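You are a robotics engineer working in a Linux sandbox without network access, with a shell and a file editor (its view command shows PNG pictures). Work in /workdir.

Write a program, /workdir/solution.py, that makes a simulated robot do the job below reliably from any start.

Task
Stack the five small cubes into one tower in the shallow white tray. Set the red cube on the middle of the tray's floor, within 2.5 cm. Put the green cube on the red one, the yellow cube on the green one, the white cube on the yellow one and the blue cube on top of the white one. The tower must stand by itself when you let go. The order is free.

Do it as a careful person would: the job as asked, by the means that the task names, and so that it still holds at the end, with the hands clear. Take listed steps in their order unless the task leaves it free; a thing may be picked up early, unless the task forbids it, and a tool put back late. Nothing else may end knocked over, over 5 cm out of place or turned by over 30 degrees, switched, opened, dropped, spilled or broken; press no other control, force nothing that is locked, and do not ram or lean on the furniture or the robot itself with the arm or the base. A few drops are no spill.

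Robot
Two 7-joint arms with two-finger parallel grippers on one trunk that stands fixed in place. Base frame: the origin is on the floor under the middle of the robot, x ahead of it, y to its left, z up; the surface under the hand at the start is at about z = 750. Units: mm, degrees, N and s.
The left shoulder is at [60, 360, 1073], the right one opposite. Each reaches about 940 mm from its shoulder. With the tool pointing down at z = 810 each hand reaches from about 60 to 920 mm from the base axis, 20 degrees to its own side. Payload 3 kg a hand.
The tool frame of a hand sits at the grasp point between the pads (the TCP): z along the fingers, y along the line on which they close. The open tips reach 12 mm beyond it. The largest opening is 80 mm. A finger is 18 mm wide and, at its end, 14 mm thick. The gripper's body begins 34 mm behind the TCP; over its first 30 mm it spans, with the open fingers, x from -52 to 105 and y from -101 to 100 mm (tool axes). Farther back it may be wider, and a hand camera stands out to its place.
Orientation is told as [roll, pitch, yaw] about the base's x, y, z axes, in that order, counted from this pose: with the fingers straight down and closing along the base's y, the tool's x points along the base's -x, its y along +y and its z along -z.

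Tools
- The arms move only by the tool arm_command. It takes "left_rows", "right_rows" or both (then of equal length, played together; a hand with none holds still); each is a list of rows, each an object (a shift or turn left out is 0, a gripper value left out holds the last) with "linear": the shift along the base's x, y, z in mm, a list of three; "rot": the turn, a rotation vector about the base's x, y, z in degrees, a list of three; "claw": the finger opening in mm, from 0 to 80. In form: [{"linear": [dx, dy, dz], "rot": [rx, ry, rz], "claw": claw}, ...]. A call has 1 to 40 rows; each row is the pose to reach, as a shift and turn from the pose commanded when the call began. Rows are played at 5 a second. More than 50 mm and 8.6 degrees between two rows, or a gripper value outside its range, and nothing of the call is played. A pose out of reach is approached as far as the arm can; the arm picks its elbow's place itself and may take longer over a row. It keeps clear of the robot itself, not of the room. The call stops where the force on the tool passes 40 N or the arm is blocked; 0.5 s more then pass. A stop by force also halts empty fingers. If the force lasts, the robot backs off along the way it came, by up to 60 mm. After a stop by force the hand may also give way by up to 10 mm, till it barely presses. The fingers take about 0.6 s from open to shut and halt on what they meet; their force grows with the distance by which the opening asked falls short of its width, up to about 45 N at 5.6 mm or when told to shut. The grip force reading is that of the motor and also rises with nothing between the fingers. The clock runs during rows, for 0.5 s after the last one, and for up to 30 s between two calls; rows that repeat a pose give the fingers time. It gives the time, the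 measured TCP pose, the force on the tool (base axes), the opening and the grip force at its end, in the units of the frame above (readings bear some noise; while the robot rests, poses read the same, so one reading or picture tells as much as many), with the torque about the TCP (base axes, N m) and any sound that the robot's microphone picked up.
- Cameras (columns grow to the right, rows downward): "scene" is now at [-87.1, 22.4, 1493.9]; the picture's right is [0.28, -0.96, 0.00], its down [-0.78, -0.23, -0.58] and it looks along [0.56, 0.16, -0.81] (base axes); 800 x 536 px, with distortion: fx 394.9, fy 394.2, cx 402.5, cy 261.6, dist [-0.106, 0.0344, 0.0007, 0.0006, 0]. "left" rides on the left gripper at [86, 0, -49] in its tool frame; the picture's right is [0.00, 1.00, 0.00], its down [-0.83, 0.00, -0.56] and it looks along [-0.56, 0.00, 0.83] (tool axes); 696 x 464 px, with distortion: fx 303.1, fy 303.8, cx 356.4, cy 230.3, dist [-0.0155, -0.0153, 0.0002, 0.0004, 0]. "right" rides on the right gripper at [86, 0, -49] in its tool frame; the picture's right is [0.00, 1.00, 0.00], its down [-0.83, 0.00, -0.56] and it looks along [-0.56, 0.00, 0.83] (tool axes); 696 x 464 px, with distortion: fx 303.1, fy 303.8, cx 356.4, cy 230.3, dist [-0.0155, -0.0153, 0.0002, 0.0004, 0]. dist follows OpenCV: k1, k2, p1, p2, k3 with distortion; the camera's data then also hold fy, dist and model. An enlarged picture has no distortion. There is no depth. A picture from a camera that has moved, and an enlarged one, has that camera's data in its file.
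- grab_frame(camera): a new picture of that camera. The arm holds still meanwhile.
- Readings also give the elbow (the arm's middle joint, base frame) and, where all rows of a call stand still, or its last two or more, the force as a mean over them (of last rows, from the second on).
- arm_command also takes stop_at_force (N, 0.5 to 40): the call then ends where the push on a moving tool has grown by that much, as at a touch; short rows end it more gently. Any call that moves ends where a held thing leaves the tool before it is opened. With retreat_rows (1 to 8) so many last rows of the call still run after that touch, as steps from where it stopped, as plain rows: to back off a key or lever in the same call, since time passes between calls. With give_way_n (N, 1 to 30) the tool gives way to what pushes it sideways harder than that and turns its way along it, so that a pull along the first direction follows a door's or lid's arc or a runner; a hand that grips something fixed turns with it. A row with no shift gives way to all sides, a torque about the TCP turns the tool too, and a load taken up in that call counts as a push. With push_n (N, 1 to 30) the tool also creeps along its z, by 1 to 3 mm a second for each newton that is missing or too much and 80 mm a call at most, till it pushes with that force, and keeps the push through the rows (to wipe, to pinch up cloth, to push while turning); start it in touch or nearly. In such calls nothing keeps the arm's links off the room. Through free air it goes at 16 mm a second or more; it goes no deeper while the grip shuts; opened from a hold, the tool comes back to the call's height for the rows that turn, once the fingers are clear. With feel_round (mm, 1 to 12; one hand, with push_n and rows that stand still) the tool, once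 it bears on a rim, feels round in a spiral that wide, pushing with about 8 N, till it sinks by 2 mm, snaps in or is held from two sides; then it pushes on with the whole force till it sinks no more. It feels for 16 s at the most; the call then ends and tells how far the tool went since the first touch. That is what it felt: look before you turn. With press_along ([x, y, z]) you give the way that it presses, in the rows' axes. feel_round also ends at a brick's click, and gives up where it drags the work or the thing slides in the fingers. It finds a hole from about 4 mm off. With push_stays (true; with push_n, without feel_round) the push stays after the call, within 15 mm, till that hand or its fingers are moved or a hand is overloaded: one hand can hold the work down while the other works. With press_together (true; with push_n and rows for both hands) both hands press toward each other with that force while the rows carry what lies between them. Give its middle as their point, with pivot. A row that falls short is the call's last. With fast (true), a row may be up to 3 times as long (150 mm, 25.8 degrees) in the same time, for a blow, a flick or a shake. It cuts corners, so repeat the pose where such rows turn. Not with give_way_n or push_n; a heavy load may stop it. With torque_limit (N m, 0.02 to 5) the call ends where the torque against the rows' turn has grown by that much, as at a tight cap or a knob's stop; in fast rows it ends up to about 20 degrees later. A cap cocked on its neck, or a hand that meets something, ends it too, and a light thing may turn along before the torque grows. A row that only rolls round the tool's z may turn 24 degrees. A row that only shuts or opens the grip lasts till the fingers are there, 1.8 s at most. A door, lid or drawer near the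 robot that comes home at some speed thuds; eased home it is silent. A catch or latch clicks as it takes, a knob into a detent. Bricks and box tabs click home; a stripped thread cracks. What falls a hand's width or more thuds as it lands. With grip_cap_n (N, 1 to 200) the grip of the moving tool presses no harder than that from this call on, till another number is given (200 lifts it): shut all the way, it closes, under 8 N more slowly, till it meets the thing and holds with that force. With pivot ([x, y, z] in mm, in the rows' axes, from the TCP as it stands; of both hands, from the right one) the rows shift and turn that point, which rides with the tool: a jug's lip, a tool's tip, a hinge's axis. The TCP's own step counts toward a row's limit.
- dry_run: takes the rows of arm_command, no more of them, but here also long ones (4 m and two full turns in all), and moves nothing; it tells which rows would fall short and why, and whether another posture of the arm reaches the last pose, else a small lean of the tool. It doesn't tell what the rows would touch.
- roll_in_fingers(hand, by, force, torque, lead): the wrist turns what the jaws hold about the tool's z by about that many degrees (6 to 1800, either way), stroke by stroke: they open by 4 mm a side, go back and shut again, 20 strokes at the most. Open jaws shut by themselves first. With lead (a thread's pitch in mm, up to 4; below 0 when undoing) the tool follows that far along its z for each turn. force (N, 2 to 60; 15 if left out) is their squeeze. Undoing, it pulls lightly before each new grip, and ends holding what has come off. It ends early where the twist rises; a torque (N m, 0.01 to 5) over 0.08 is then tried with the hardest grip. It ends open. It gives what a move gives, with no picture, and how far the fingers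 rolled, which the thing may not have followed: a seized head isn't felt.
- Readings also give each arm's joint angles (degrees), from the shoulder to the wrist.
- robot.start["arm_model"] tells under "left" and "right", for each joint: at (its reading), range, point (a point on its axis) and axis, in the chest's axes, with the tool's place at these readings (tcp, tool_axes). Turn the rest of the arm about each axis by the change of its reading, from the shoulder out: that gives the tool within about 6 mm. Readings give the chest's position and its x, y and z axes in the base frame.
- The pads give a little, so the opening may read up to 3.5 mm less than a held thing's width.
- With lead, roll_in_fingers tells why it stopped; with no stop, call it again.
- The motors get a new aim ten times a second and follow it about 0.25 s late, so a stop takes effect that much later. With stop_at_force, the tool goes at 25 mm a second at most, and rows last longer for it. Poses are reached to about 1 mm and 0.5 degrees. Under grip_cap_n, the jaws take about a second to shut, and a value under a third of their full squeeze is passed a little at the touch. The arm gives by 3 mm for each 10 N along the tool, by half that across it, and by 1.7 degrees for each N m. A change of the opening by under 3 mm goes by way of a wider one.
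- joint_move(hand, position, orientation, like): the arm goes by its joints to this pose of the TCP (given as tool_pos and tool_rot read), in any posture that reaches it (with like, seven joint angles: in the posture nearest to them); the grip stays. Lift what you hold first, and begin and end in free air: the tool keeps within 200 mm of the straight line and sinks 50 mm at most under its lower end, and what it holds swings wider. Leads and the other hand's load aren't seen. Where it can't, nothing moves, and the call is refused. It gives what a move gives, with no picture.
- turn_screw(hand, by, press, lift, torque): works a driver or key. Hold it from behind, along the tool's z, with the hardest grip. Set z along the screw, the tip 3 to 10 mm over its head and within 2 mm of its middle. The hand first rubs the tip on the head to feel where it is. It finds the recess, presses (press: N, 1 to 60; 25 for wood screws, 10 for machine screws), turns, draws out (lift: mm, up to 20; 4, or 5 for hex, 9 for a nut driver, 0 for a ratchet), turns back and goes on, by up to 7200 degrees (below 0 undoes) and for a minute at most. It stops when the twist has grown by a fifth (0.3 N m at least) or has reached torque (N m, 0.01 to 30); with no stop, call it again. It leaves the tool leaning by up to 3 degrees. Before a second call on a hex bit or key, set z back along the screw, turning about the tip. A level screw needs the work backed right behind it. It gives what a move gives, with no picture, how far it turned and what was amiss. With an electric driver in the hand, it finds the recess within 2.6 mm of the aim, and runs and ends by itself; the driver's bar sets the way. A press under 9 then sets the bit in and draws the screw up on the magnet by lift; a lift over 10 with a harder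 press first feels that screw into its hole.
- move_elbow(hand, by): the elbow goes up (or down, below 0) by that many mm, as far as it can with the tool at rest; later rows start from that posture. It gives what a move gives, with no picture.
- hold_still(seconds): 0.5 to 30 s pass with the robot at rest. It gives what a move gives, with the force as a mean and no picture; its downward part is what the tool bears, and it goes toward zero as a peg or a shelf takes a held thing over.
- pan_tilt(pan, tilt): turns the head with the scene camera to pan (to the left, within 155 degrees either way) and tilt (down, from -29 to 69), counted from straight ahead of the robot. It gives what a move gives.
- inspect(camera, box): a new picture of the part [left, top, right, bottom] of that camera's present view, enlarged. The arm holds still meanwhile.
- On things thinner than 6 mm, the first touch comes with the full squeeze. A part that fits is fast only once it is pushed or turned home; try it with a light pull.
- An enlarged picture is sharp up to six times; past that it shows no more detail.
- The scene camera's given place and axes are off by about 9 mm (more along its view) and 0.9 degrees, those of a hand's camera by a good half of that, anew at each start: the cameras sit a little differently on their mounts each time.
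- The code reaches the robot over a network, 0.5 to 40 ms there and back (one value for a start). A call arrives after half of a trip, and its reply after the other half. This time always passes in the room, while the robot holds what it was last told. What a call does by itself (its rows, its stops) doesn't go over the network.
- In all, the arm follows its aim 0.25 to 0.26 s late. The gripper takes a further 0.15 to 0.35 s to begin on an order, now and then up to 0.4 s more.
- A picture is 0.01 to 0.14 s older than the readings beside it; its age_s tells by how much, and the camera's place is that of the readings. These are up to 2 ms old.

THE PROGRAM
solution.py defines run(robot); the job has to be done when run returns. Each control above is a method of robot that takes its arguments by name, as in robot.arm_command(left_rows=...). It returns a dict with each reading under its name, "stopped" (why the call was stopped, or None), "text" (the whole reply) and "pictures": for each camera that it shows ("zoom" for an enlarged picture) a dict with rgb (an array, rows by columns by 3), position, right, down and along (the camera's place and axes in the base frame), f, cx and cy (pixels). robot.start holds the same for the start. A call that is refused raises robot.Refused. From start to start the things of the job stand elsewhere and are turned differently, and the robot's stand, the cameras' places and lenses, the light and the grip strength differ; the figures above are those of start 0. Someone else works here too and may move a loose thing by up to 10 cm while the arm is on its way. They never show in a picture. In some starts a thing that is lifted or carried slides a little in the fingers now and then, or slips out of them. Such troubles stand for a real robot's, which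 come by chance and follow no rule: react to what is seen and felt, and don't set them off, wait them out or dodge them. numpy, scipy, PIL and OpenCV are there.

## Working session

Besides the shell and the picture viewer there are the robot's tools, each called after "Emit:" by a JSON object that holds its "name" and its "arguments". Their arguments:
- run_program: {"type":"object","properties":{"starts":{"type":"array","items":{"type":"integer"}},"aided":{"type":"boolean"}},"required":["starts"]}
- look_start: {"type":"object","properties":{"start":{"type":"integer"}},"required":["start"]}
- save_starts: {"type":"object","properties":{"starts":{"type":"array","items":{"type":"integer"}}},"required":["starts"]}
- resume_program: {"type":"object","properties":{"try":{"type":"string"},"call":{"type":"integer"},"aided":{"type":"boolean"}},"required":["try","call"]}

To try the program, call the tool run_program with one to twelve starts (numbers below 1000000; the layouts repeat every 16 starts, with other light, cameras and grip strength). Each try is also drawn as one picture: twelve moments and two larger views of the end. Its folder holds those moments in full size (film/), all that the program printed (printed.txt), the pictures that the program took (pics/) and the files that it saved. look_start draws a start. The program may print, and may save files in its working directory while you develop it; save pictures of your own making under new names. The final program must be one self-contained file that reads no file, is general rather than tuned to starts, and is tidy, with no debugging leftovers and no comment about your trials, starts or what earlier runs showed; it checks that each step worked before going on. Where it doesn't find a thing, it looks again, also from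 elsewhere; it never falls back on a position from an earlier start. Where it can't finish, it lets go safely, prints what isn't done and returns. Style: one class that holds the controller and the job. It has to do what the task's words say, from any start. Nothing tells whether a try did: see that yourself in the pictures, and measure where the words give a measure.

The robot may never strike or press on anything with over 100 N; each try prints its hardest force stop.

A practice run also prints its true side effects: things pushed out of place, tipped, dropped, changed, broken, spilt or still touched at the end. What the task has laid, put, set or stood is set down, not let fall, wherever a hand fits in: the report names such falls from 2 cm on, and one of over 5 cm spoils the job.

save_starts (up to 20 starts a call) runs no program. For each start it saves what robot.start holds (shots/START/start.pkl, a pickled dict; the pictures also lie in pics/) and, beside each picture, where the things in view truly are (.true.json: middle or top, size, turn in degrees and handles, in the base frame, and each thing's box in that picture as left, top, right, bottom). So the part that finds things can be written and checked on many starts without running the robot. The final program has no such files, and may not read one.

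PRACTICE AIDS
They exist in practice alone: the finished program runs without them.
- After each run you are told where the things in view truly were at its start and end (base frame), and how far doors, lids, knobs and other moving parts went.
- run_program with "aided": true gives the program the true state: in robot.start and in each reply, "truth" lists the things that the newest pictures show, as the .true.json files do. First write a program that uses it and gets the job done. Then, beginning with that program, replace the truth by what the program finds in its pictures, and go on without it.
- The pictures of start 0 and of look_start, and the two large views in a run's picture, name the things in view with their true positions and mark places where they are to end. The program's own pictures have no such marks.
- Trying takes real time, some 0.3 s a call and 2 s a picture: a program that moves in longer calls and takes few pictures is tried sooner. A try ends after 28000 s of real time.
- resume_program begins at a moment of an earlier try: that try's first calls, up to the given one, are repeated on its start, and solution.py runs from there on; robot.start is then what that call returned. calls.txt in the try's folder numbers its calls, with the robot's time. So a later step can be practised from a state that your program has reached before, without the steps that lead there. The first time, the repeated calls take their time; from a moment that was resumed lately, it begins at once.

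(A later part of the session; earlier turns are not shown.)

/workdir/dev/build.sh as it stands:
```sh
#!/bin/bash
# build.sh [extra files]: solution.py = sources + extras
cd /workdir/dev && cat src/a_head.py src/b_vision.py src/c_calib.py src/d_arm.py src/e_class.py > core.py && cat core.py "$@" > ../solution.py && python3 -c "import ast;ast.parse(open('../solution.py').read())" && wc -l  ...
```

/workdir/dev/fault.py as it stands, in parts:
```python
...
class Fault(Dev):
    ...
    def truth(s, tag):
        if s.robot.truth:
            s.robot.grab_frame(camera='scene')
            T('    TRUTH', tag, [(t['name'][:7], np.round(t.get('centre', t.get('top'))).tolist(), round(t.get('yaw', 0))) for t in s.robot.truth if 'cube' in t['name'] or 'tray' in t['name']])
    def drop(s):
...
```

Emit:
{"name": "run_program", "arguments": {"starts": [12,13,14,15], "aided": true}}

```text
start 12: the program crashed; ended at 0 s after 0 calls; force stops 0; side effects: none; picture: runs/015_start12/film.png
truly, at the start (base frame, mm): small cube middle [508.0, 106.0, 770.0], turned 11.0 degrees; cube tray top [600.0, -100.0, 752.0], turned -94.0 degrees; small cube middle [767.0, -151.0, 770.0], turned -154.0 degrees; small cube middle [745.0, -248.0, 770.0], turned 99.0 degrees; small cube middle [623.0, 184.0, 770.0], turned 19.0 degrees; small blue cube middle [850.0, 161.0, 772.0], turned -113.0 degrees; cube tray middle [600.0, -100.0, 760.0], turned -90.0 degrees; mini screwdriver middle [811.0, 181.0, 756.0], turned -106.0 degrees; white ribbon connector middle [746.0, 383.0, 753.0], turned -85.0 degrees; near silicone mat middle [818.0, 163.0, 752.0], turned -88.0 degrees; white jumper ribbon middle [748.0, 458.0, 771.0]
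truly, at the end (base frame, mm): small cube middle [508.0, 106.0, 770.0], turned 11.0 degrees; cube tray top [600.0, -100.0, 752.0], turned -94.0 degrees; small cube middle [767.0, -151.0, 770.0], turned -154.0 degrees; small cube middle [745.0, -248.0, 770.0], turned 99.0 degrees; small cube middle [623.0, 184.0, 770.0], turned 19.0 degrees; small blue cube middle [850.0, 161.0, 772.0], turned -113.0 degrees; cube tray middle [600.0, -100.0, 760.0], turned -90.0 degrees; mini screwdriver middle [811.0, 181.0, 756.0], turned -106.0 degrees; white ribbon connector middle [746.0, 383.0, 753.0], turned -85.0 degrees; near silicone mat middle [818.0, 163.0, 752.0], turned -88.0 degrees; white jumper ribbon middle [748.0, 458.0, 771.0]
Traceback (most recent call last):
  File "solution.py", line 1140, in run
    cubes = np.array([t['centre'][:2] for t in robot.start['truth'] if 'cube' in t['name']])
                      ~^^^^^^^^^^
KeyError: 'centre'

start 13: the program crashed; ended at 0 s after 0 calls; force stops 0; side effects: none; picture: runs/015_start13/film.png
truly, at the start (base frame, mm): small cube middle [503.0, 258.0, 770.0], turned -10.0 degrees; cube tray top [600.0, -100.0, 752.0], turned -94.0 degrees; small cube middle [780.0, -100.0, 770.0], turned -70.0 degrees; small cube middle [703.0, -300.0, 770.0], turned -110.0 degrees; small cube middle [625.0, 273.0, 770.0], turned 59.0 degrees; small blue cube middle [850.0, 161.0, 772.0], turned -113.0 degrees; white ribbon connector middle [746.0, 383.0, 753.0], turned -85.0 degrees; white jumper ribbon middle [748.0, 458.0, 771.0]; cube tray middle [600.0, -100.0, 760.0], turned -90.0 degrees; purple jumper ribbon middle [776.0, 472.0, 774.0]; navy ribbon plug middle [753.0, 511.0, 768.0],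 turned -89.0 degrees; violet ribbon plug middle [760.0, 506.0, 768.0], turned -89.0 degrees; white ribbon plug middle [771.0, 509.0, 768.0], turned -89.0 degrees; purple ribbon connector middle [816.0, 443.0, 753.0], turned -8.0 degrees; short capacitor middle [792.0, 502.0, 768.0], turned -89.0 degrees; wired breadboard middle [791.0, 488.0, 756.0], turned -89.0 degrees
truly, at the end (base frame, mm): small cube middle [503.0, 258.0, 770.0], turned -10.0 degrees; cube tray top [600.0, -100.0, 752.0], turned -94.0 degrees; small cube middle [780.0, -100.0, 770.0], turned -70.0 degrees; small cube middle [703.0, -300.0, 770.0], turned -110.0 degrees; small cube middle [625.0, 273.0, 770.0], turned 59.0 degrees; small blue cube middle [850.0, 161.0, 772.0], turned -113.0 degrees; white ribbon connector middle [746.0, 383.0, 753.0], turned -85.0 degrees; white jumper ribbon middle [748.0, 458.0, 771.0]; cube tray middle [600.0, -100.0, 760.0], turned -90.0 degrees; purple jumper ribbon middle [776.0, 472.0, 774.0]; navy ribbon plug middle [753.0, 511.0, 768.0], turned -89.0 degrees; violet ribbon plug middle [760.0, 506.0, 768.0], turned -89.0 degrees; white ribbon plug middle [771.0, 509.0, 768.0], turned -89.0 degrees; purple ribbon connector middle [816.0, 443.0, 753.0], turned -8.0 degrees; short capacitor middle [792.0, 502.0, 768.0], turned -89.0 degrees; wired breadboard middle [791.0, 488.0, 756.0], turned -89.0 degrees
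Traceback (most recent call last):
  File "solution.py", line 1140, in run
    cubes = np.array([t['centre'][:2] for t in robot.start['truth'] if 'cube' in t['name']])
                      ~^^^^^^^^^^
KeyError: 'centre'

start 14: the program crashed; ended at 0 s after 0 calls; force stops 0; side effects: none; picture: runs/015_start14/film.png
truly, at the start (base frame, mm): small cube middle [455.0, 103.0, 770.0], turned -78.0 degrees; cube tray top [550.0, -50.0, 752.0], turned -94.0 degrees; small cube middle [759.0, -7.0, 770.0], turned -126.0 degrees; small cube middle [787.0, -203.0, 770.0], turned 130.0 degrees; small cube middle [535.0, 167.0, 770.0], turned -10.0 degrees; small blue cube middle [691.0, 169.0, 772.0], turned -103.0 degrees; cube tray middle [550.0, -50.0, 760.0], turned -90.0 degrees; mini screwdriver middle [761.0, 231.0, 756.0], turned -106.0 degrees; near silicone mat middle [768.0, 213.0, 752.0], turned -88.0 degrees; white ribbon connector middle [696.0, 433.0, 753.0], turned -85.0 degrees; white jumper ribbon middle [698.0, 508.0, 771.0]; purple jumper ribbon middle [726.0, 522.0, 774.0]; parts scale middle [725.0, -565.0, 759.0], turned -90.0 degrees; purple ribbon connector middle [766.0, 493.0, 753.0], turned -8.0 degrees; violet ribbon plug middle [710.0, 556.0, 768.0], turned -89.0 degrees; navy ribbon plug middle [703.0, 561.0, 768.0], turned -89.0 degrees
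truly, at the end (base frame, mm): small cube middle [455.0, 103.0, 770.0], turned -78.0 degrees; cube tray top [550.0, -50.0, 752.0], turned -94.0 degrees; small cube middle [759.0, -7.0, 770.0], turned -126.0 degrees; small cube middle [787.0, -203.0, 770.0], turned 130.0 degrees; small cube middle [535.0, 167.0, 770.0], turned -10.0 degrees; small blue cube middle [691.0, 169.0, 772.0], turned -103.0 degrees; cube tray middle [550.0, -50.0, 760.0], turned -90.0 degrees; mini screwdriver middle [761.0, 231.0, 756.0], turned -106.0 degrees; near silicone mat middle [768.0, 213.0, 752.0], turned -88.0 degrees; white ribbon connector middle [696.0, 433.0, 753.0], turned -85.0 degrees; white jumper ribbon middle [698.0, 508.0, 771.0]; purple jumper ribbon middle [726.0, 522.0, 774.0]; parts scale middle [725.0, -565.0, 759.0], turned -90.0 degrees; purple ribbon connector middle [766.0, 493.0, 753.0], turned -8.0 degrees; violet ribbon plug middle [710.0, 556.0, 768.0], turned -89.0 degrees; navy ribbon plug middle [703.0, 561.0, 768.0], turned -89.0 degrees
Traceback (most recent call last):
  File "solution.py", line 1140, in run
    cubes = np.array([t['centre'][:2] for t in robot.start['truth'] if 'cube' in t['name']])
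                      ~^^^^^^^^^^
KeyError: 'centre'

start 15: the program crashed; ended at 0 s after 0 calls; force stops 0; side effects: none; picture: runs/015_start15/film.png
truly, at the start (base frame, mm): small cube middle [396.0, 149.0, 770.0], turned -139.0 degrees; cube tray top [500.0, -100.0, 752.0], turned -94.0 degrees; small cube middle [694.0, -102.0, 770.0], turned -6.0 degrees; small cube middle [815.0, -277.0, 770.0], turned 171.0 degrees; small cube middle [532.0, 261.0, 770.0], turned -147.0 degrees; small blue cube middle [750.0, 161.0, 772.0], turned -113.0 degrees; white ribbon connector middle [646.0, 383.0, 753.0], turned -85.0 degrees; cube tray middle [500.0, -100.0, 760.0], turned -90.0 degrees; white jumper ribbon middle [648.0, 458.0, 771.0]; purple jumper ribbon middle [676.0, 472.0, 774.0]; mini screwdriver middle [711.0, 181.0, 756.0], turned -106.0 degrees; near silicone mat middle [718.0, 163.0, 752.0], turned -88.0 degrees; rainbow jumper ribbon middle [746.0, 466.0, 778.0]; purple ribbon connector middle [716.0, 443.0, 753.0], turned -8.0 degrees; navy jumper ribbon middle [730.0, 509.0, 792.0]; violet jumper ribbon middle [743.0, 494.0, 784.0]
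truly, at the end (base frame, mm): small cube middle [396.0, 149.0, 770.0], turned -139.0 degrees; cube tray top [500.0, -100.0, 752.0], turned -94.0 degrees; small cube middle [694.0, -102.0, 770.0], turned -6.0 degrees; small cube middle [815.0, -277.0, 770.0], turned 171.0 degrees; small cube middle [532.0, 261.0, 770.0], turned -147.0 degrees; small blue cube middle [750.0, 161.0, 772.0], turned -113.0 degrees; white ribbon connector middle [646.0, 383.0, 753.0], turned -85.0 degrees; cube tray middle [500.0, -100.0, 760.0], turned -90.0 degrees; white jumper ribbon middle [648.0, 458.0, 771.0]; purple jumper ribbon middle [676.0, 472.0, 774.0]; mini screwdriver middle [711.0, 181.0, 756.0], turned -106.0 degrees; near silicone mat middle [718.0, 163.0, 752.0], turned -88.0 degrees; rainbow jumper ribbon middle [746.0, 466.0, 778.0]; purple ribbon connector middle [716.0, 443.0, 753.0], turned -8.0 degrees; navy jumper ribbon middle [730.0, 509.0, 792.0]; violet jumper ribbon middle [743.0, 494.0, 784.0]
Traceback (most recent call last):
  File "solution.py", line 1140, in run
    cubes = np.array([t['centre'][:2] for t in robot.start['truth'] if 'cube' in t['name']])
                      ~^^^^^^^^^^
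KeyError: 'centre'
```

```bash
cd /workdir/dev && sed -i "s/for t in robot.start\['truth'\] if 'cube' in t\['name'\]/for t in robot.start['truth'] if t['name'].startswith('small') and 'cube' in t['name']/; s/if 'cube' in t\['name'\] or 'tray' in t\['name'\]\]/if 'cube' in t['name'] and 'centre' in t]/" fault.py && sed -i "s/round(t.get('yaw', 0)))/round(wrap(t.get('yaw', 0), 90)), t.get('tilt'))/" fault.py && grep -n "truth" fault.py && ./build.sh harness.py fault.py
```

```text
11:    def truth(s, tag):
12:        if s.robot.truth:
14:            T('    TRUTH', tag, [(t['name'][:7], np.round(t.get('centre', t.get('top'))).tolist(), round(wrap(t.get('yaw', 0), 90)), t.get('tilt')) for t in s.robot.truth if 'cube' in t['name'] and 'centre' in t])
17:        s.truth('after drop')
58:    cubes = np.array([t['centre'][:2] for t in robot.start['truth'] if t['name'].startswith('small') and 'cube' in t['name']])
1031 core.py
```

Emit:
{"name": "run_program", "arguments": {"starts": [12,13,14,15], "aided": true}}

```text
start 12: the program ran to its end; ended at 286 s after 176 calls; force stops 0; side effects: none; picture: runs/016_start12/film.png
truly, at the start (base frame, mm): small cube middle [508.0, 106.0, 770.0], turned 11.0 degrees; cube tray top [600.0, -100.0, 752.0], turned -94.0 degrees; small cube middle [767.0, -151.0, 770.0], turned -154.0 degrees; small cube middle [745.0, -248.0, 770.0], turned 99.0 degrees; small cube middle [623.0, 184.0, 770.0], turned 19.0 degrees; small blue cube middle [850.0, 161.0, 772.0], turned -113.0 degrees; cube tray middle [600.0, -100.0, 760.0], turned -90.0 degrees; mini screwdriver middle [811.0, 181.0, 756.0], turned -106.0 degrees; white ribbon connector middle [746.0, 383.0, 753.0], turned -85.0 degrees; near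 silicone mat middle [818.0, 163.0, 752.0], turned -88.0 degrees; white jumper ribbon middle [748.0, 458.0, 771.0]
truly, at the end (base frame, mm): small cube middle [600.0, -100.0, 774.0], turned 0.0 degrees; cube tray top [600.0, -100.0, 752.0], turned -94.0 degrees; small cube middle [600.0, -99.0, 814.0], turned -179.0 degrees; small cube middle [600.0, -100.0, 854.0], turned 91.0 degrees; small cube middle [601.0, -99.0, 894.0], turned 0.0 degrees; small blue cube middle [600.0, -99.0, 934.0], turned -90.0 degrees; white jumper ribbon middle [748.0, 458.0, 771.0]; white ribbon connector middle [746.0, 383.0, 753.0], turned -85.0 degrees
truly, parts that move: parts scale tare button slides from 0 (shut) to 2 (open) mm: -0 at the start, -0 to -0 on the way, -0 at the end; coarse current knob turns from 0 (shut) to 270 (open) degrees: 27 at the start, 27 to 27 on the way, 27 at the end; fine current knob turns from 0 (shut) to 270 (open) degrees: 185 at the start, 185 to 185 on the way, 185 at the end
PLAN [('slip', 'red', 0.0), ('slip', 'green', 0.5), ('moved', 'yellow', 70, -70, 20), ('slide', 'white', 9, 0, 0), ('slipat', 'blue', 0, 0)]
Looking again: the red cube slipped out of the fingers
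Looking again: the green cube slipped out of the fingers
Looking again: the blue cube slipped out of the fingers
The tower stands: red, green, yellow, white, blue

start 13: the program ran to its end; ended at 500 s after 281 calls; force stops 0; side effects: red cube was dropped, not set down; white cube was dropped, not set down; small cube was let fall 10 cm into its place; picture: runs/016_start13/film.png
truly, at the start (base frame, mm): small cube middle [503.0, 258.0, 770.0], turned -10.0 degrees; cube tray top [600.0, -100.0, 752.0], turned -94.0 degrees; small cube middle [780.0, -100.0, 770.0], turned -70.0 degrees; small cube middle [703.0, -300.0, 770.0], turned -110.0 degrees; small cube middle [625.0, 273.0, 770.0], turned 59.0 degrees; small blue cube middle [850.0, 161.0, 772.0], turned -113.0 degrees; white ribbon connector middle [746.0, 383.0, 753.0], turned -85.0 degrees; white jumper ribbon middle [748.0, 458.0, 771.0]; cube tray middle [600.0, -100.0, 760.0], turned -90.0 degrees; purple jumper ribbon middle [776.0, 472.0, 774.0]; navy ribbon plug middle [753.0, 511.0, 768.0], turned -89.0 degrees; violet ribbon plug middle [760.0, 506.0, 768.0], turned -89.0 degrees; white ribbon plug middle [771.0, 509.0, 768.0], turned -89.0 degrees; purple ribbon connector middle [816.0, 443.0, 753.0], turned -8.0 degrees; short capacitor middle [792.0, 502.0, 768.0], turned -89.0 degrees; wired breadboard middle [791.0, 488.0, 756.0], turned -89.0 degrees
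truly, at the end (base frame, mm): small cube middle [602.0, -102.0, 774.0], turned 0.0 degrees; cube tray top [600.0, -100.0, 752.0], turned -94.0 degrees; small cube middle [602.0, -101.0, 814.0], turned 1.0 degrees; small cube middle [602.0, -100.0, 854.0], turned -89.0 degrees; small cube middle [601.0, -100.0, 894.0], turned 1.0 degrees; small blue cube middle [601.0, -100.0, 934.0], turned -89.0 degrees; white jumper ribbon middle [748.0, 458.0, 771.0]; white ribbon connector middle [746.0, 383.0, 753.0], turned -85.0 degrees
truly, parts that move: parts scale tare button slides from 0 (shut) to 2 (open) mm: -0 at the start, -0 to -0 on the way, -0 at the end; coarse current knob turns from 0 (shut) to 270 (open) degrees: 27 at the start, 27 to 27 on the way, 27 at the end; fine current knob turns from 0 (shut) to 270 (open) degrees: 185 at the start, 185 to 185 on the way, 185 at the end
PLAN [('slipat', 'red', 10, 20), ('slipat', 'yellow', 0, 0), ('slipat', 'white', 0, -45), ('movedlate', 'blue', 25, 25, 0)]
Looking again: the red cube slipped out of the fingers
Looking again: the yellow cube slipped out of the fingers
Looking again: the white cube slipped out of the fingers
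Set the yellow cube aside
Set the green cube aside
Set the white cube aside
Looking again: the hand met something on its way down to the blue cube
The tower stands: red, green, yellow, white, blue

start 14: the program crashed; ended at 260 s after 150 calls; force stops 0; side effects: cube tray was pushed out of place; white cube was dropped, not set down; picture: runs/016_start14/film.png
truly, at the start (base frame, mm): small cube middle [455.0, 103.0, 770.0], turned -78.0 degrees; cube tray top [550.0, -50.0, 752.0], turned -94.0 degrees; small cube middle [759.0, -7.0, 770.0], turned -126.0 degrees; small cube middle [787.0, -203.0, 770.0], turned 130.0 degrees; small cube middle [535.0, 167.0, 770.0], turned -10.0 degrees; small blue cube middle [691.0, 169.0, 772.0], turned -103.0 degrees; cube tray middle [550.0, -50.0, 760.0], turned -90.0 degrees; mini screwdriver middle [761.0, 231.0, 756.0], turned -106.0 degrees; near silicone mat middle [768.0, 213.0, 752.0], turned -88.0 degrees; white ribbon connector middle [696.0, 433.0, 753.0], turned -85.0 degrees; white jumper ribbon middle [698.0, 508.0, 771.0]; purple jumper ribbon middle [726.0, 522.0, 774.0]; parts scale middle [725.0, -565.0, 759.0], turned -90.0 degrees; purple ribbon connector middle [766.0, 493.0, 753.0], turned -8.0 degrees; violet ribbon plug middle [710.0, 556.0, 768.0], turned -89.0 degrees; navy ribbon plug middle [703.0, 561.0, 768.0], turned -89.0 degrees
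truly, at the end (base frame, mm): small cube middle [382.0, 182.0, 774.0], turned -123.0 degrees; cube tray top [385.0, 192.0, 752.0], turned -127.0 degrees; small cube middle [534.0, 167.0, 770.0], turned -42.0 degrees; small cube middle [450.0, -221.0, 770.0], turned 110.0 degrees; small cube middle [429.0, 200.0, 774.0], turned -33.0 degrees; small blue cube middle [691.0, 169.0, 772.0], turned -103.0 degrees; cube tray middle [385.0, 192.0, 760.0], turned -123.0 degrees; mini screwdriver middle [761.0, 231.0, 756.0], turned -106.0 degrees; near silicone mat middle [768.0, 213.0, 752.0], turned -88.0 degrees; white ribbon connector middle [696.0, 433.0, 753.0], turned -85.0 degrees; white jumper ribbon middle [698.0, 508.0, 771.0]; purple jumper ribbon middle [726.0, 522.0, 774.0]; navy ribbon plug middle [703.0, 561.0, 768.0], turned -89.0 degrees; violet ribbon plug middle [710.0, 556.0, 768.0], turned -89.0 degrees; white ribbon plug middle [721.0, 559.0, 768.0], turned -89.0 degrees
truly, parts that move: parts scale tare button slides from 0 (shut) to 2 (open) mm: -0 at the start, -0 to -0 on the way, -0 at the end
~~~~~~~~^^
  File "solution.py", line 806, in take_stock
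    self.find(self.highest(self.unsure))
    ~~~~~~~~~^^^^^^^^^^^^^^^^^^^^^^^^^^^
  File "solution.py", line 1075, in find
    def find(s, n): T('find', n); super().find(n)
                                  ~~~~~~~~~~~~^^^
  File "solution.py", line 816, in find
    box = self.search(view, name)
  File "solution.py", line 1068, in search
    t = _time.process_time(); b = super().search(v, n); T('    search', n, B(b), f'{_time.process_time()-t:.1f}s'); return b
                                  ~~~~~~~~~~~~~~^^^^^^
  File "solution.py", line 875, in search
    return best_fit(self.fits(view, name), enough=CERTAIN)
  File "solution.py", line 300, in best_fit
    for box in boxes:
               ^^^^^
  File "solution.py", line 891, in fits
    yield from self.fit_anywhere(view, name, level_height(level), count=2)
               ~~~~~~~~~~~~~~~~~^^^^^^^^^^^^^^^^^^^^^^^^^^^^^^^^^^^^^^^^^^
  File "solution.py", line 900, in fit_anywhere
    boxes = [self.fit(view, name, make_box(place, half=half), (12, 12, 0, 0, 0, turn))
             ~~~~~~~~^^^^^^^^^^^^^^^^^^^^^^^^^^^^^^^^^^^^^^^^^^^^^^^^^^^^^^^^^^^^^^^^^
  File "solution.py", line 909, in fit
    return fit_box(view, name, guess, spans, slack, self.covers(view, name, guess))
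  File "solution.py", line 314, in fit_box
    return best_fit((pull_onto_edges(view, colour, sight, start, slack, axes)
                     for start in search_poses(view, colour, sight, guess, spans, axes)), enough=0.95)
  File "solution.py", line 300, in best_fit
    for box in boxes:
               ^^^^^
  File "solution.py", line 314, in <genexpr>
    return best_fit((pull_onto_edges(view, colour, sight, start, slack, axes)
                     ~~~~~~~~~~~~~~~^^^^^^^^^^^^^^^^^^^^^^^^^^^^^^^^^^^^^^^^^
  File "solution.py", line 324, in pull_onto_edges
    edges = find_edges(view, sight, shifted(start, change, axes), np.ceil(2 * reach * tolerance) / 2)
  File "solution.py", line 278, in find_edges
    profiles = np.mean([sample(view.tones, (spots + slide * along)[:, None] + offsets[:, None] * across[:, None])
                        ~~~~~~^^^^^^^^^^^^^^^^^^^^^^^^^^^^^^^^^^^^^^^^^^^^^^^^^^^^^^^^^^^^^^^^^^^^^^^^^^^^^^^^^^^
  File "solution.py", line 186, in sample
    places = np.ascontiguousarray(pixels.reshape(len(pixels), -1, 2), np.float32)
                                  ~~~~~~~~~~~~~~^^^^^^^^^^^^^^^^^^^^
ValueError: cannot reshape array of size 0 into shape (0,newaxis,2)

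start 15: the program ran to its end; ended at 267 s after 161 calls; force stops 0; side effects: none; picture: runs/016_start15/film.png
truly, at the start (base frame, mm): small cube middle [396.0, 149.0, 770.0], turned -139.0 degrees; cube tray top [500.0, -100.0, 752.0], turned -94.0 degrees; small cube middle [694.0, -102.0, 770.0], turned -6.0 degrees; small cube middle [815.0, -277.0, 770.0], turned 171.0 degrees; small cube middle [532.0, 261.0, 770.0], turned -147.0 degrees; small blue cube middle [750.0, 161.0, 772.0], turned -113.0 degrees; white ribbon connector middle [646.0, 383.0, 753.0], turned -85.0 degrees; cube tray middle [500.0, -100.0, 760.0], turned -90.0 degrees; white jumper ribbon middle [648.0, 458.0, 771.0]; purple jumper ribbon middle [676.0, 472.0, 774.0]; mini screwdriver middle [711.0, 181.0, 756.0], turned -106.0 degrees; near silicone mat middle [718.0, 163.0, 752.0], turned -88.0 degrees; rainbow jumper ribbon middle [746.0, 466.0, 778.0]; purple ribbon connector middle [716.0, 443.0, 753.0], turned -8.0 degrees; navy jumper ribbon middle [730.0, 509.0, 792.0]; violet jumper ribbon middle [743.0, 494.0, 784.0]
truly, at the end (base frame, mm): small cube middle [499.0, -101.0, 774.0], turned 180.0 degrees; cube tray top [502.0, -100.0, 752.0], turned -94.0 degrees; small cube middle [499.0, -102.0, 814.0], turned -1.0 degrees; small cube middle [497.0, -102.0, 854.0], turned 179.0 degrees; small cube middle [496.0, -101.0, 894.0], turned 179.0 degrees; small blue cube middle [497.0, -100.0, 934.0], turned -1.0 degrees; white jumper ribbon middle [648.0, 458.0, 771.0]; purple jumper ribbon middle [676.0, 472.0, 774.0]; wired breadboard middle [691.0, 488.0, 756.0], turned -89.0 degrees; parts scale tare button middle [589.0, -670.0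, 769.0], slid to -0.0 (shut 0.0, open 2.0); navy jumper ribbon middle [730.0, 509.0, 792.0]; cube tray middle [502.0, -100.0, 760.0], turned -90.0 degrees; controller board middle [696.0, 542.0, 760.0], turned 91.0 degrees; green craft mat middle [722.0, 464.0, 751.0], turned -89.0 degrees; violet jumper ribbon middle [743.0, 494.0, 784.0]; rainbow jumper ribbon middle [746.0, 466.0, 778.0]
truly, parts that move: parts scale tare button slides from 0 (shut) to 2 (open) mm: -0 at the start, -0 to -0 on the way, -0 at the end; coarse current knob turns from 0 (shut) to 270 (open) degrees: 27 at the start, 27 to 27 on the way, 27 at the end
PLAN [('sliplow', 'red', 50, 0, 30), ('late', 'green', 8, 0, 0), ('movedlate', 'yellow', 80, 0, 0), ('slipat', 'blue', 26, 0)]
Looking again: the right arm fell short
Looking again: the blue cube slipped out of the fingers
The tower stands: red, green, yellow, white, blue
```

```bash
cd /workdir/runs/016_start14 && sed -n '/FAULT/,$p' trace.txt | grep -v 'refit' | cut -c1-200 | awk '/stack 3/{p=1} p||/FAULT|>>>|hold|search/' | head -150
```

```text
!!! FAULT ('traymoved', 'red', 60, 70, 10)
    search red [455.6 104.2 770.3] yaw 12.7 lean 0.1 s 1.00 (m 1.00 c 1.00 v 1.00) 0.0s
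    hold [611.4  21.  874.3] yaw 10.6 lean 0.7 s 1.00 (m 1.00 c 0.99 v 0.80) [-0.2  1.7  3.3] 0.6
    search tray [551.  -48.6 761.7] yaw 0.0 lean 0.1 s 1.00 (m 1.00 c 1.00 v 0.59) 0.8s
    hold [549.8 -49.2 878. ] yaw -0.3 lean 0.3 s 1.00 (m 1.00 c 1.00 v 0.79) [0.  1.4 3.6] 0.6
    search tray [551.7 -48.7 762.1] yaw 0.1 lean 0.1 s 0.69 (m 0.69 c 0.99 v 0.82) 0.6s
    hold [551.5 -48.6 775.2] yaw -0.3 lean 0.2 s 0.98 (m 0.98 c 1.00 v 0.80) [-0.4  1.2  3.2] 0.6
>>> Set the red cube on the tray
    search green [758.9  -6.1 768.6] yaw -36.5 lean 0.3 s 1.00 (m 1.00 c 1.00 v 1.00) 0.1s
!!! FAULT ('slide', 'green', -9, 5, 12)
    hold [550.6 -58.4 881.9] yaw 0.1 lean 11.4 s 1.00 (m 1.00 c 0.93 v 0.75) [ 8.5  0.7 -2. ] 11.7
    search red [549.7 -49.2 772.2] yaw -0.8 lean 0.6 s 1.00 (m 1.00 c 1.00 v 1.00) 0.0s
    hold [550.7 -49.8 880.8] yaw -1.1 lean 0.4 s 0.98 (m 0.98 c 0.94 v 0.74) [ 8.6  0.4 -2. ] 11.5
    search red [549.9 -49.2 772.4] yaw -0.9 lean 0.5 s 1.00 (m 1.00 c 1.00 v 1.00) 0.0s
    hold [549.6 -50.1 813.5] yaw -1.3 lean 0.3 s 0.90 (m 0.90 c 0.94 v 0.75) [ 8.7  0.6 -1.8] 11.7
>>> Set the green cube on the red one
    search yellow [ 787.  -201.7  769. ] yaw 40.3 lean 0.4 s 0.99 (m 0.99 c 1.00 v 1.00) 0.0s
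    hold [550.8 -48.2 885.2] yaw -2.3 lean 1.3 s 1.00 (m 1.00 c 0.97 v 0.79) [0.7 1.1 3.4] 1.2
    search green [550.9 -49.7 812.4] yaw -1.6 lean 0.4 s 1.00 (m 1.00 c 1.00 v 0.71) 0.0s
    hold [550.8 -50.  853.4] yaw -1.9 lean 0.2 s 1.00 (m 1.00 c 0.97 v 0.79) [0.9 1.  3.4] 1.0
>>> Set the yellow cube on the green one
    search white [535.6 168.5 770.7] yaw -9.1 lean 0.7 s 1.00 (m 1.00 c 1.00 v 1.00) 0.0s
stack 3
!!! FAULT ('slipat', 'white', 10, 24)
  #91 t156 l n8 [535.4 169.2 882.8  -9.1  -0.6] err [-0.3  0.1 -0.1] F [ 0.  -0.6 -0.5] o 39.7 g 25.0  
  #92 t159 l n11 [562.5 -27.8 927.   -2.2  -0.2] err [ 1.3 -1.4 -1. ] F [ 0.7  0.4 -0.9] o 39.7 g 24.6  
    TRUTH after drop [('small c', [550.0, -52.0, 774.0], -1, 0), ('small c', [550.0, -51.0, 814.0], -2, 0), ('small c', [552.0, -53.0, 854.0], -3, 0), ('small c', [576.0, -12.0, 774.0], -10, 180), ('s
  #95 t162 l n1 [562.7 -27.8 927.7  -2.2  -0.2] err [0. 0. 0.] F [-0.4 -0.5  0.3] o 0.0 g 14.5  
>>> Looking again: the white cube slipped out of the fingers
find white
  #96 t163 l n6 [561.1 -27.  992.8  -2.2  -0.2] err [-1.6  0.8 -0.9] F [ 0.6 -0.5 -0.4] o 0.0 g 15.0  
  #97 t165 l n8 [ 484.4   35.5 1092.5  -37.8    9.9] err [2.1 1.3 0.5] F [ 0.4 -0.8  0.5] o 0.0 g 14.8  
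  #98 look left
    note yellow [552.2 -52.5 852.8] yaw -1.9 lean 0.5 s 1.00 (m 1.00 c 1.00 v 1.00)
    note green [550.9 -49.7 812.4] yaw -1.6 lean 0.4 s 1.00 (m 1.00 c 1.00 v 0.71)
    note red [549.9 -49.2 772.4] yaw -0.9 lean 0.5 s 1.00 (m 1.00 c 1.00 v 1.00)
    note tray [549.7 -48.3 761.7] yaw 0.5 lean 0.1 s 0.94 (m 0.94 c 0.99 v 0.81)
    search white [577.2 -11.  770.7] yaw -12.1 lean 0.8 s 0.97 (m 0.97 c 1.00 v 0.72) 0.3s
  #99 t168 l n8 [502.2 -12.2 993.1  -0.6  10.1] err [-1.2 -2.  -0.6] F [ 0.5  0.2 -0.1] o 0.0 g 14.8  
  #100 look left
    note blue [688.1 169.8 774.2] yaw -13.7 lean 2.1 s 0.85 (m 0.85 c 1.00 v 1.00)
    search white [577.9 -10.6 771.8] yaw -9.7 lean 0.8 s 1.00 (m 1.00 c 1.00 v 0.69) 0.3s
    note white [577.9 -10.6 771.8] yaw -9.7 lean 0.8 s 1.00 (m 1.00 c 1.00 v 0.69)
    STOCK [('blue', [688.0, 170.0, 774.0], -14, 2), ('tray', [550.0, -48.0, 762.0], 1, 0), ('red', [550.0, -49.0, 772.0], -1, 1), ('green', [551.0, -50.0, 812.0], -2, 0), ('yellow', [552.0, -52.0, 853
grasp white right [577.9 -10.6 775.8  80.3  -0.2] open 72 cost 626 direct True {'green', 'yellow'} stretch 545
grasp yellow right [552.2 -52.5 856.8  -1.9   0.5] open 72 cost 104 direct False set() stretch 491
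  #101 t172 l n13 [ 400.1  400.  1030.6    0.2   -0. ] err [0.1 0.  0.6] F [ 0.   0.  -0.4] o 0.0 g 14.9  
  #102 t173 r n1 [ 400.6 -400.7 1028.8    0.1   -0.1] err [ 0.   0.  -0.1] F [-0.4  0.4 -0.4] o 71.7 g 0.0  
  #103 t176 r n12 [551.3 -52.4 924.1  -2.    0.3] err [-0.9  0.1  1.3] F [0.3 0.  0.9] o 71.7 g 0.0  
  #104 look right
    search yellow [551.9 -52.2 852.7] yaw -2.8 lean 0.5 s 1.00 (m 1.00 c 1.00 v 1.00) 0.1s
    note yellow [551.9 -52.2 852.7] yaw -2.8 lean 0.5 s 1.00 (m 1.00 c 1.00 v 1.00)
 regrasp yellow right [551.9 -52.2 856.7  -2.8   0.5] open 72 cost 104 direct False set() stretch 491
  #105 t180 r n16 [552.3 -51.6 857.2  -2.8   0.6] err [0.4 0.6 0.5] F [-0.2  0.1 -0.8] o 71.7 g 0.0 {'stop_at_force': 5} 
  #106 look right
  #107 t182 r n1 [552.2 -51.5 857.2  -2.8   0.6] err [-0.1  0.1  0. ] F [ 0.   0.4 -1.4] o 39.5 g 24.8  
set_aside
  #108 t183 r n4 [552.4 -51.1 882.7  -2.8   0.6] err [0.2 0.4 0.3] F [ 0.5 -0.6 -0.4] o 39.5 g 24.9  
  #109 t186 r n11 [ 449.8 -218.5  863.8   19.4   -0.1] err [-0.2  1.5 -0.7] F [-0.5 -0.8  0.6] o 39.5 g 25.1  
  #110 t187 r n3 [ 449.8 -221.   863.6   19.9    0.1] err [-0.2 -1.  -0.2] F [-0.1  0.2 -0.1] o 39.5 g 25.6  
  #111 t192 r n19 [ 450.2 -221.4  780.9   19.9    0.1] err [ 0.2 -1.4 -0.1] F [-0.6 -0.9 -0.4] o 39.5 g 25.2 {'stop_at_force': 5} 
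  #112 t194 r n19 [ 450.4 -220.7  773.4   19.9   -0.1] err [0.2 0.7 9.4] F [0.1 0.9 0.6] o 39.5 g 25.0 {'stop_at_force': 3} ["stopped in row 12 (right hand): the force on the tool changed by as much a
>>> Set the yellow cube aside
  #113 t195 r n1 [ 450.4 -220.7  773.4   19.9   -0.1] err [0. 0. 0.] F [-0.9 -0.1 -0.1] o 55.9 g 0.1  
find yellow
  #114 t197 r n7 [ 450.2 -221.2  862.9   19.9   -0. ] err [-0.2 -0.5 -1.2] F [-0.1 -0.2  0.7] o 55.9 g 0.1  
  #115 t199 r n5 [ 384.4 -243.8  953.8   19.9    0.2] err [0.7 0.7 1. ] F [ 0.5 -0.1  0.6] o 55.9 g 0.1  
  #116 look right
    note yellow [ 450.6 -221.   768.4] yaw 20.4 lean 0.4 s 0.97 (m 0.97 c 1.00 v 1.00)
grasp white right [577.9 -10.6 775.8  80.3  -0.2] open 72 cost 426 direct False {'green'} stretch 545
grasp green right [550.9 -49.7 816.4  -1.6  -0.4] open 72 cost 104 direct False set() stretch 496
  #117 t200 r n1 [ 384.5 -244.   953.7   19.9    0.1] err [ 0.1 -0.2 -0.1] F [ 0.  -0.7  0. ] o 71.6 g 0.1  
  #118 t203 r n9 [550.5 -49.5 881.3  -1.8  -0.4] err [-0.4  0.2 -1.1] F [-0.1 -0.3 -0.1] o 71.6 g 0.0  
  #119 look right
    search green [551.  -50.1 812.5] yaw -1.9 lean 0.3 s 1.00 (m 1.00 c 1.00 v 1.00) 0.1s
    note green [551.  -50.1 812.5] yaw -1.9 lean 0.3 s 1.00 (m 1.00 c 1.00 v 1.00)
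 regrasp green right [551.  -50.1 816.5  -1.9   0.3] open 72 cost 104 direct False set() stretch 494
  #120 t207 r n15 [551.6 -50.6 817.8  -1.7   0.1] err [ 0.6 -0.5  1.3] F [0.4 0.  1.4] o 71.6 g 0.0 {'stop_at_force': 5} 
  #121 look right
  #122 t208 r n1 [551.9 -50.6 817.9  -2.1   0.4] err [0.3 0.  0.1] F [-0.1  0.3 -0.5] o 39.6 g 24.8  
set_aside
  #123 t210 r n4 [551.  -50.7 842.7  -2.1   0.4] err [-0.9 -0.1  0.3] F [ 0.6  1.4 -1.1] o 39.6 g 24.9  
  #124 t213 r n11 [536.4 168.9 843.2  48.3  -0. ] err [ 0.8  0.4 -1. ] F [-0.1 -0.6  0. ] o 39.6 g 24.6  
  #125 t216 r n15 [534.6 167.8 782.   47.9  -0. ] err [-1.  -0.7  1. ] F [-0.3 -0.3  0.9] o 39.6 g 25.4 {'stop_at_force': 5} 
  #126 t217 r n3 [536.3 168.8 780.5  48.   -0.1] err [ 0.7  0.3 -0.5] F [ 0.7 -0.7 -0.7] o 39.6 g 24.9  
  #127 t220 r n19 [535.  168.4 773.9  47.9  -0.1] err [-1.3 -0.4  9.9] F [ 0.1 -0.5  0.6] o 39.6 g 24.6 {'stop_at_force': 3} ["stopped in row 9 (right hand): the force on the tool changed by as much a
>>> Set the green cube aside
  #128 t221 r n1 [535.  168.4 774.   47.9  -0.1] err [0.  0.  0.1] F [0.4 0.8 0.3] o 55.8 g 0.1  
find green
  #129 t223 r n6 [534.8 167.5 844.5  48.   -0.2] err [-0.2 -0.9  0.3] F [ 0.6 -0.3  0.4] o 55.8 g 0.0  
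  #130 t224 r n6 [467.1  92.4 938.1  47.9  10.3] err [ 0.  -0.4 -0.1] F [ 0.1 -1.3  0. ] o 55.8 g 0.2  
  #131 look right
    note green [535.2 168.1 767.4] yaw -42.1 lean 0.3 s 1.00 (m 1.00 c 1.00 v 1.00)
grasp white right [577.9 -10.6 775.8  80.3  -0.2] open 72 cost 111 direct False set() stretch 545
  #132 t226 r n1 [467.1  92.5 938.1  47.9  10.2] err [0.  0.1 0. ] F [-0.3 -1.2 -0.3] o 71.8 g 0.1  
  #133 t228 r n7 [577.9 -10.  842.4  80.4  -0.2] err [-0.   0.6 -0. ] F [0.9 0.3 0.9] o 71.8 g 0.0  
  #134 look right
    search white [575.3 -12.  773.7] yaw -10.1 lean 0.4 s 0.95 (m 0.95 c 1.00 v 0.75) 0.0s
    note white [575.3 -12.  773.7] yaw -10.1 lean 0.4 s 0.95 (m 0.95 c 1.00 v 0.75)
 regrasp white right [575.3 -12.  777.7  79.9  -0.4] open 72 cost 116 direct False set() stretch 542
  #135 t229 r n3 [576.8 -11.1 842.3  79.9  -0.5] err [ 1.5  0.9 -0.1] F [ 0.3  0.1 -0.4] o 71.8 g 0.0  
  #136 t230 r n3 [574.7 -11.9 842.5  79.9  -0.5] err [-0.6  0.1  0.1] F [-0.6 -0.5  0.7] o 71.8 g 0.1  
  #137 t234 r n15 [575.  -12.2 778.3  79.9  -0.1] err [-0.3 -0.2  0.6] F [0.2 0.3 0.4] o 71.8 g 0.1 {'stop_at_force': 5} 
  #138 look right
  #139 t239 r n1 [575.1 -12.1 778.6  79.7  -0.2] err [0.1 0.1 0.3] F [-0.7  0.8  2.1] o 42.0 g 25.0  
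set_aside
  #140 t241 r n6 [575.3 -12.5 841.2  79.7  -0.1] err [ 0.2 -0.4 -1.2] F [ 0.5 -0.2 -0.8] o 42.3 g 25.0  
  #141 t244 r n13 [431.  200.7 837.4  56.7  -0.2] err [1.  0.7 0. ] F [ 0.   0.4 -0.8] o 42.0 g 25.2  
  #142 t248 r n14 [428.  199.3 780.8  56.7   0.1] err [-2.  -0.7 -0.2] F [ 0.4  0.2 -1.3] o 42.1 g 25.0 {'stop_at_force': 5} 
  #143 t249 r n3 [430.7 199.9 781.3  56.7   0.1] err [ 0.7 -0.1  0.3] F [ 0.3  0.6 -0.4] o 42.1 g 25.1  
  #144 t250 r n20 [430.8 200.  778.6  56.7  -0.1] err [ 0.1  0.1 14.6] F [-0.3  0.6  0.4] o 42.1 g 24.6 {'stop_at_force': 3} ["stopped in row 6 (right hand): the force on the tool changed by as much a
>>> Set the white cube aside
  #145 t252 r n1 [430.7 200.  778.5  56.7  -0.1] err [-0.1  0.  -0.1] F [ 0.5  0.2 -0.9] o 56.1 g 0.0  
find white
  #146 t253 r n6 [431.2 199.7 844.   56.7   0.2] err [ 0.5 -0.3 -0.6] F [-0.4  0.8 -0.3] o 56.1 g 0.2  
  #147 t255 r n6 [376.1 115.6 943.4  56.2   9.9] err [1.4 0.3 0.5] F [ 0.6 -0.6 -0.1] o 56.1 g 0.1  
  #148 look right
    search white [429.5 200.2 773.3] yaw -33.4 lean 0.5 s 0.58 (m 0.58 c 0.87 v 1.00) 2.7s
  #149 t260 r n8 [429.7 125.9 912.2  91.5   9.8] err [-1.8 -0.6 -0.7] F [-0.3  0.2 -0.8] o 56.1 g 0.2  
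  #150 look right
Traceback (most recent call last):
  File "solution.py", line 1079, in run
    try: super().run()
         ~~~~~~~~~~~^^
  File "solution.py", line 543, in run
    self.build()
    ~~~~~~~~~~^^
  File "solution.py", line 556, in build
    self.take_stock()
    ~~~~~~~~~~~~~~~^^
  File "solution.py", line 1133, in take_stock
    super().take_stock()
    ~~~~~~~~~~~~~~~~~~^^
  File "solution.py", line 806, in take_stock
    self.find(self.highest(self.unsure))
    ~~~~~~~~~^^^^^^^^^^^^^^^^^^^^^^^^^^^
  File "solution.py", line 1075, in find
    def find(s, n): T('find', n); super().find(n)
                                  ~~~~~~~~~~~~^^^
  File "solution.py", line 816, in find
    box = self.search(view, name)
  File "solution.py", line 1068, in search
    t = _time.process_time(); b = super().search(v, n); T('    search', n, B(b), f'{_time.process_time()-t:.1f}s'); return b
                                  ~~~~~~~~~~~~~~^^^^^^
  File "solution.py", line 875, in search
    return best_fit(self.fits(view, name), enough=CERTAIN)
  File "solution.py", line 300, in best_fit
    for box in boxes:
               ^^^^^
  File "solution.py", line 891, in fits
```

View /workdir/runs/016_start14/film.png

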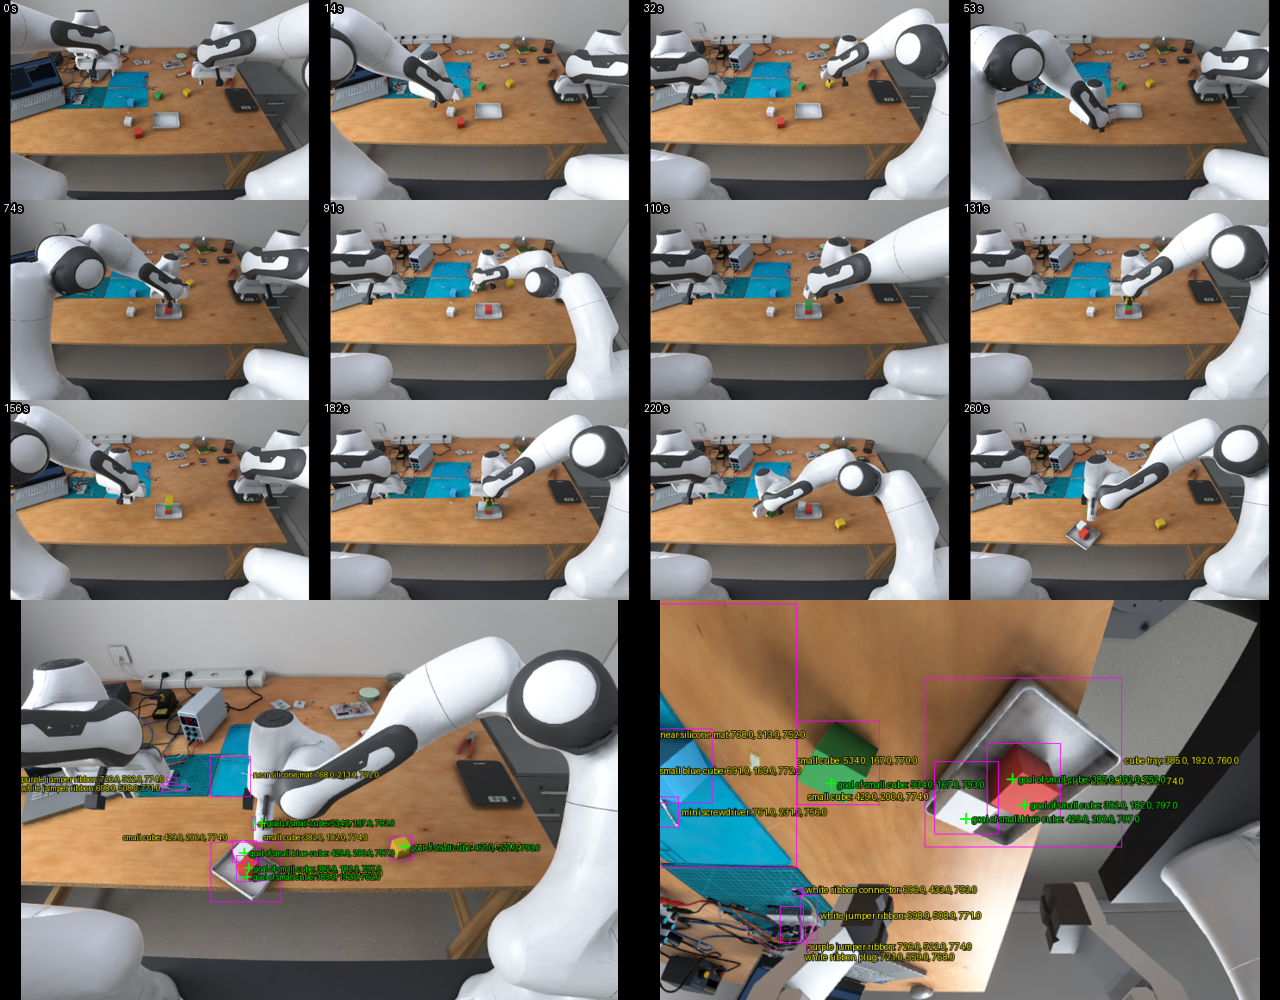

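```bash
cd /workdir/runs/016_start15 && grep -A14 'FAULT' trace.txt | grep -v 'refit' | cut -c1-220
```

```text
!!! FAULT ('sliplow', 'red', 50, 0, 30)
  #33 t64 l n8 [ 549.  -100.7  882.2  -90.2   -0.3] err [-0.2 -0.6  1.3] F [-0.2  0.4 -1.1] o 39.5 g 29.2  
  #34 t68 l n18 [ 547.4 -101.4  805.8  -90.8   -0.4] err [-1.8 -1.3 -1. ] F [-0.1  0.4 -0.5] o 39.5 g 29.5 {'stop_at_force': 5} 
    TRUTH after drop [('small c', [544.0, -102.0, 788.0], -1, 13), ('small c', [694.0, -102.0, 770.0], -6, 0), ('small c', [815.0, -277.0, 770.0], -9, 0), ('small c', [532.0, 261.0, 770.0], 33, 0), ('small b', [750.0, 16
  #37 t70 l n1 [ 547.5 -101.5  806.2  -90.8   -0.3] err [ 0.  -0.1  0.4] F [-0.1  0.5  1. ] o 41.8 g 30.1  
  #38 t72 l n7 [500.6 -99.4 805.9 -90.3  -0.3] err [ 1.4  0.7 -0.3] F [0.3 0.1 0. ] o 41.8 g 30.1  
  #39 t73 l n3 [ 499.  -100.1  805.8  -90.3   -0.3] err [-0.2  0.  -0.4] F [-0.2  0.2 -0.8] o 41.8 g 29.6  
  #40 t75 l n7 [499.9 -99.5 794.8 -90.3  -0.3] err [ 0.7  0.6 11. ] F [ 0.4 -1.  -0.4] o 41.8 g 29.7 {'stop_at_force': 5} ["stopped in row 6 (left hand): the force on the tool changed by as much as was asked; the command
  #41 look left
    hold [ 500.  -104.4  774.7] yaw -0.1 lean 0.2 s 0.40 (m 0.40 c 1.00 v 1.00) [-5.   0.2 20.1] -0.4
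>>> Set the red cube on the tray
  #42 t76 l n1 [499.8 -99.6 794.8 -90.3  -0.3] err [-0.1 -0.1  0. ] F [ 0.  -0.2  1.1] o 56.2 g 0.1  
find red
  #43 t78 l n5 [500.4 -99.2 844.4 -90.2  -0.3] err [ 0.6  0.4 -0.3] F [0.4 0.1 0.4] o 56.2 g 0.0  
  #44 t80 l n9 [428.4 -29.5 942.1 -46.6  10. ] err [-1.7  1.2 -0.9] F [-0.5  0.   0.4] o 56.2 g 0.1  
--
!!! FAULT ('late', 'green', 8, 0, 0)
  #56 t99 r n3 [ 490.6 -102.1  879.3    0.3    1.2] err [-0.4 -0.5  1.1] F [ 0.2 -0.3  0.4] o 39.5 g 29.8  
  #57 t102 r n14 [ 490.4 -101.9  824.3   -0.2    1.2] err [-0.6 -0.3  0.4] F [-0.2 -1.4 -0.1] o 39.5 g 29.8 {'stop_at_force': 5} 
  #58 t105 r n20 [ 489.7 -102.9  816.9   -0.2    1.1] err [-0.7 -1.  10. ] F [ 0.3 -0.4  0.1] o 39.5 g 30.1 {'stop_at_force': 3} ["stopped in row 11 (right hand): the force on the tool changed by as much as was asked; th
  #59 look right
    hold [ 489.3 -102.1  813.9] yaw -0.6 lean 0.2 s 1.00 (m 1.00 c 1.00 v 1.00) [0.5 0.8 3. ] 1.2
  #60 t107 r n4 [ 491.  -103.7  843.2   -0.2    0.8] err [ 1.3 -0.8  0.8] F [ 1.1 -0.3  0. ] o 39.5 g 30.6  
  #61 t108 r n4 [ 498.  -100.1  879.4   -0.2    1.2] err [-1.1  1.6 -0.6] F [-0.3 -0.1 -0.8] o 39.5 g 30.4  
  #62 look right
    hold [497.6 -99.2 876.5] yaw -0.5 lean 0.1 s 1.00 (m 1.00 c 1.00 v 1.00) [0.5 0.9 2.9] 1.1
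    search red [ 498.5 -100.9  772.8] yaw -0.2 lean 0.5 s 1.00 (m 1.00 c 1.00 v 1.00) 0.0s
    note red [ 498.5 -100.9  772.8] yaw -0.2 lean 0.5 s 1.00 (m 1.00 c 1.00 v 1.00)
  #63 t109 r n3 [ 498.6 -102.4  879.2   -0.2    1.3] err [-0.3 -0.6 -0.2] F [ 0.7  0.1 -0.4] o 39.5 g 29.9  
  #64 t112 r n14 [ 498.3 -101.6  823.4   -0.2    1.3] err [-0.6  0.2 -0.5] F [-0.7 -0.6 -0.4] o 39.5 g 29.5 {'stop_at_force': 5} 
--
!!! FAULT ('movedlate', 'yellow', 80, 0, 0)
  #74 t126 r n10 [ 864.4 -278.3  837.    -9.1    0.5] err [-30.1  -2.    0.9] F [ 0.5 -0.6  0.4] o 71.5 g 0.2  ['right hand out of reach, approached as far as the arm can: row 7 (row 7: the arm is stretched; short by 10.
  #75 t127 r n6 [ 864.5 -278.6  837.2   -9.1    0.5] err [-30.   -2.3   1.1] F [ 0.3  0.  -0.2] o 71.5 g 0.1  ['right hand out of reach, approached as far as the arm can: row 2 (row 2: the arm is stretched; short by 7.0 
  #76 t128 r n17 [ 864.2 -277.7  834.1   -9.1    0.5] err [-30.3  -1.4  60.7] F [ 0.1 -0.8  0.8] o 71.5 g 0.1 {'stop_at_force': 5} ['right hand out of reach, approached as far as the arm can: row 3 (row 3: the arm is str
>>> Looking again: the right arm fell short
find green
  #77 t129 r n3 [ 856.1 -279.2  837.2   -9.1    0.4] err [-0.1 -0.7 -2.2] F [ 0.2 -0.6 -0.9] o 71.5 g 0.0  
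  #78 t133 r n15 [ 412.7 -153.4  978.7   30.4   10.4] err [-0.4 -0.4 -0.7] F [ 0.6 -0.1  0.2] o 71.5 g 0.0  
  #79 look right
    note green [ 500.9 -101.2  811. ] yaw -1.2 lean 0.8 s 0.95 (m 0.95 c 1.00 v 1.00)
    note red [ 498.5 -100.9  772.8] yaw -0.2 lean 0.5 s 1.00 (m 1.00 c 1.00 v 1.00)
    note tray [ 503.1 -100.7  761.2] yaw -0.3 lean 0.0 s 1.00 (m 1.00 c 1.00 v 0.87)
find blue
--
!!! FAULT ('slipat', 'blue', 26, 0)
  #131 t216 l n5 [749.1 161.3 834.2 -23.   -0.3] err [-1.3  0.1 -0.8] F [-0.3  0.8 -0.2] o 39.7 g 30.7  
  #132 t221 l n18 [ 524.2 -102.1  966.7   -0.1    0.2] err [ 1.6 -0.4 -1.3] F [-0.5  0.2 -0.2] o 39.7 g 30.2  
    TRUTH after drop [('small c', [498.0, -101.0, 774.0], 0, 0), ('small c', [499.0, -102.0, 814.0], 0, 0), ('small c', [497.0, -102.0, 854.0], -1, 0), ('small c', [496.0, -101.0, 894.0], -1, 0), ('small b', [797.0, -145
  #135 t223 l n1 [ 524.2 -102.1  966.6   -0.1    0.2] err [0. 0. 0.] F [0.2 0.5 0.4] o 0.0 g 18.2  
>>> Looking again: the blue cube slipped out of the fingers
find blue
  #136 t225 l n6 [ 522.3 -102.2 1034.1   -0.1    0.2] err [-1.9 -0.1  1.5] F [-1.   0.2  0.1] o 0.0 g 18.1  
  #137 t227 l n9 [ 453.6  -30.6 1131.5  -44.7    9.9] err [ 1.3 -0.2  0.6] F [-0.5 -0.1 -0.8] o 0.0 g 18.4  
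  #138 look left
    note white [ 495.3 -101.3  892.8] yaw -0.4 lean 0.7 s 1.00 (m 1.00 c 1.00 v 1.00)
    note yellow [ 498.1 -101.6  853.8] yaw -0.5 lean 0.5 s 1.00 (m 1.00 c 1.00 v 0.73)
    note green [ 499.2 -102.2  812.5] yaw -0.5 lean 0.6 s 1.00 (m 1.00 c 1.00 v 0.76)
```

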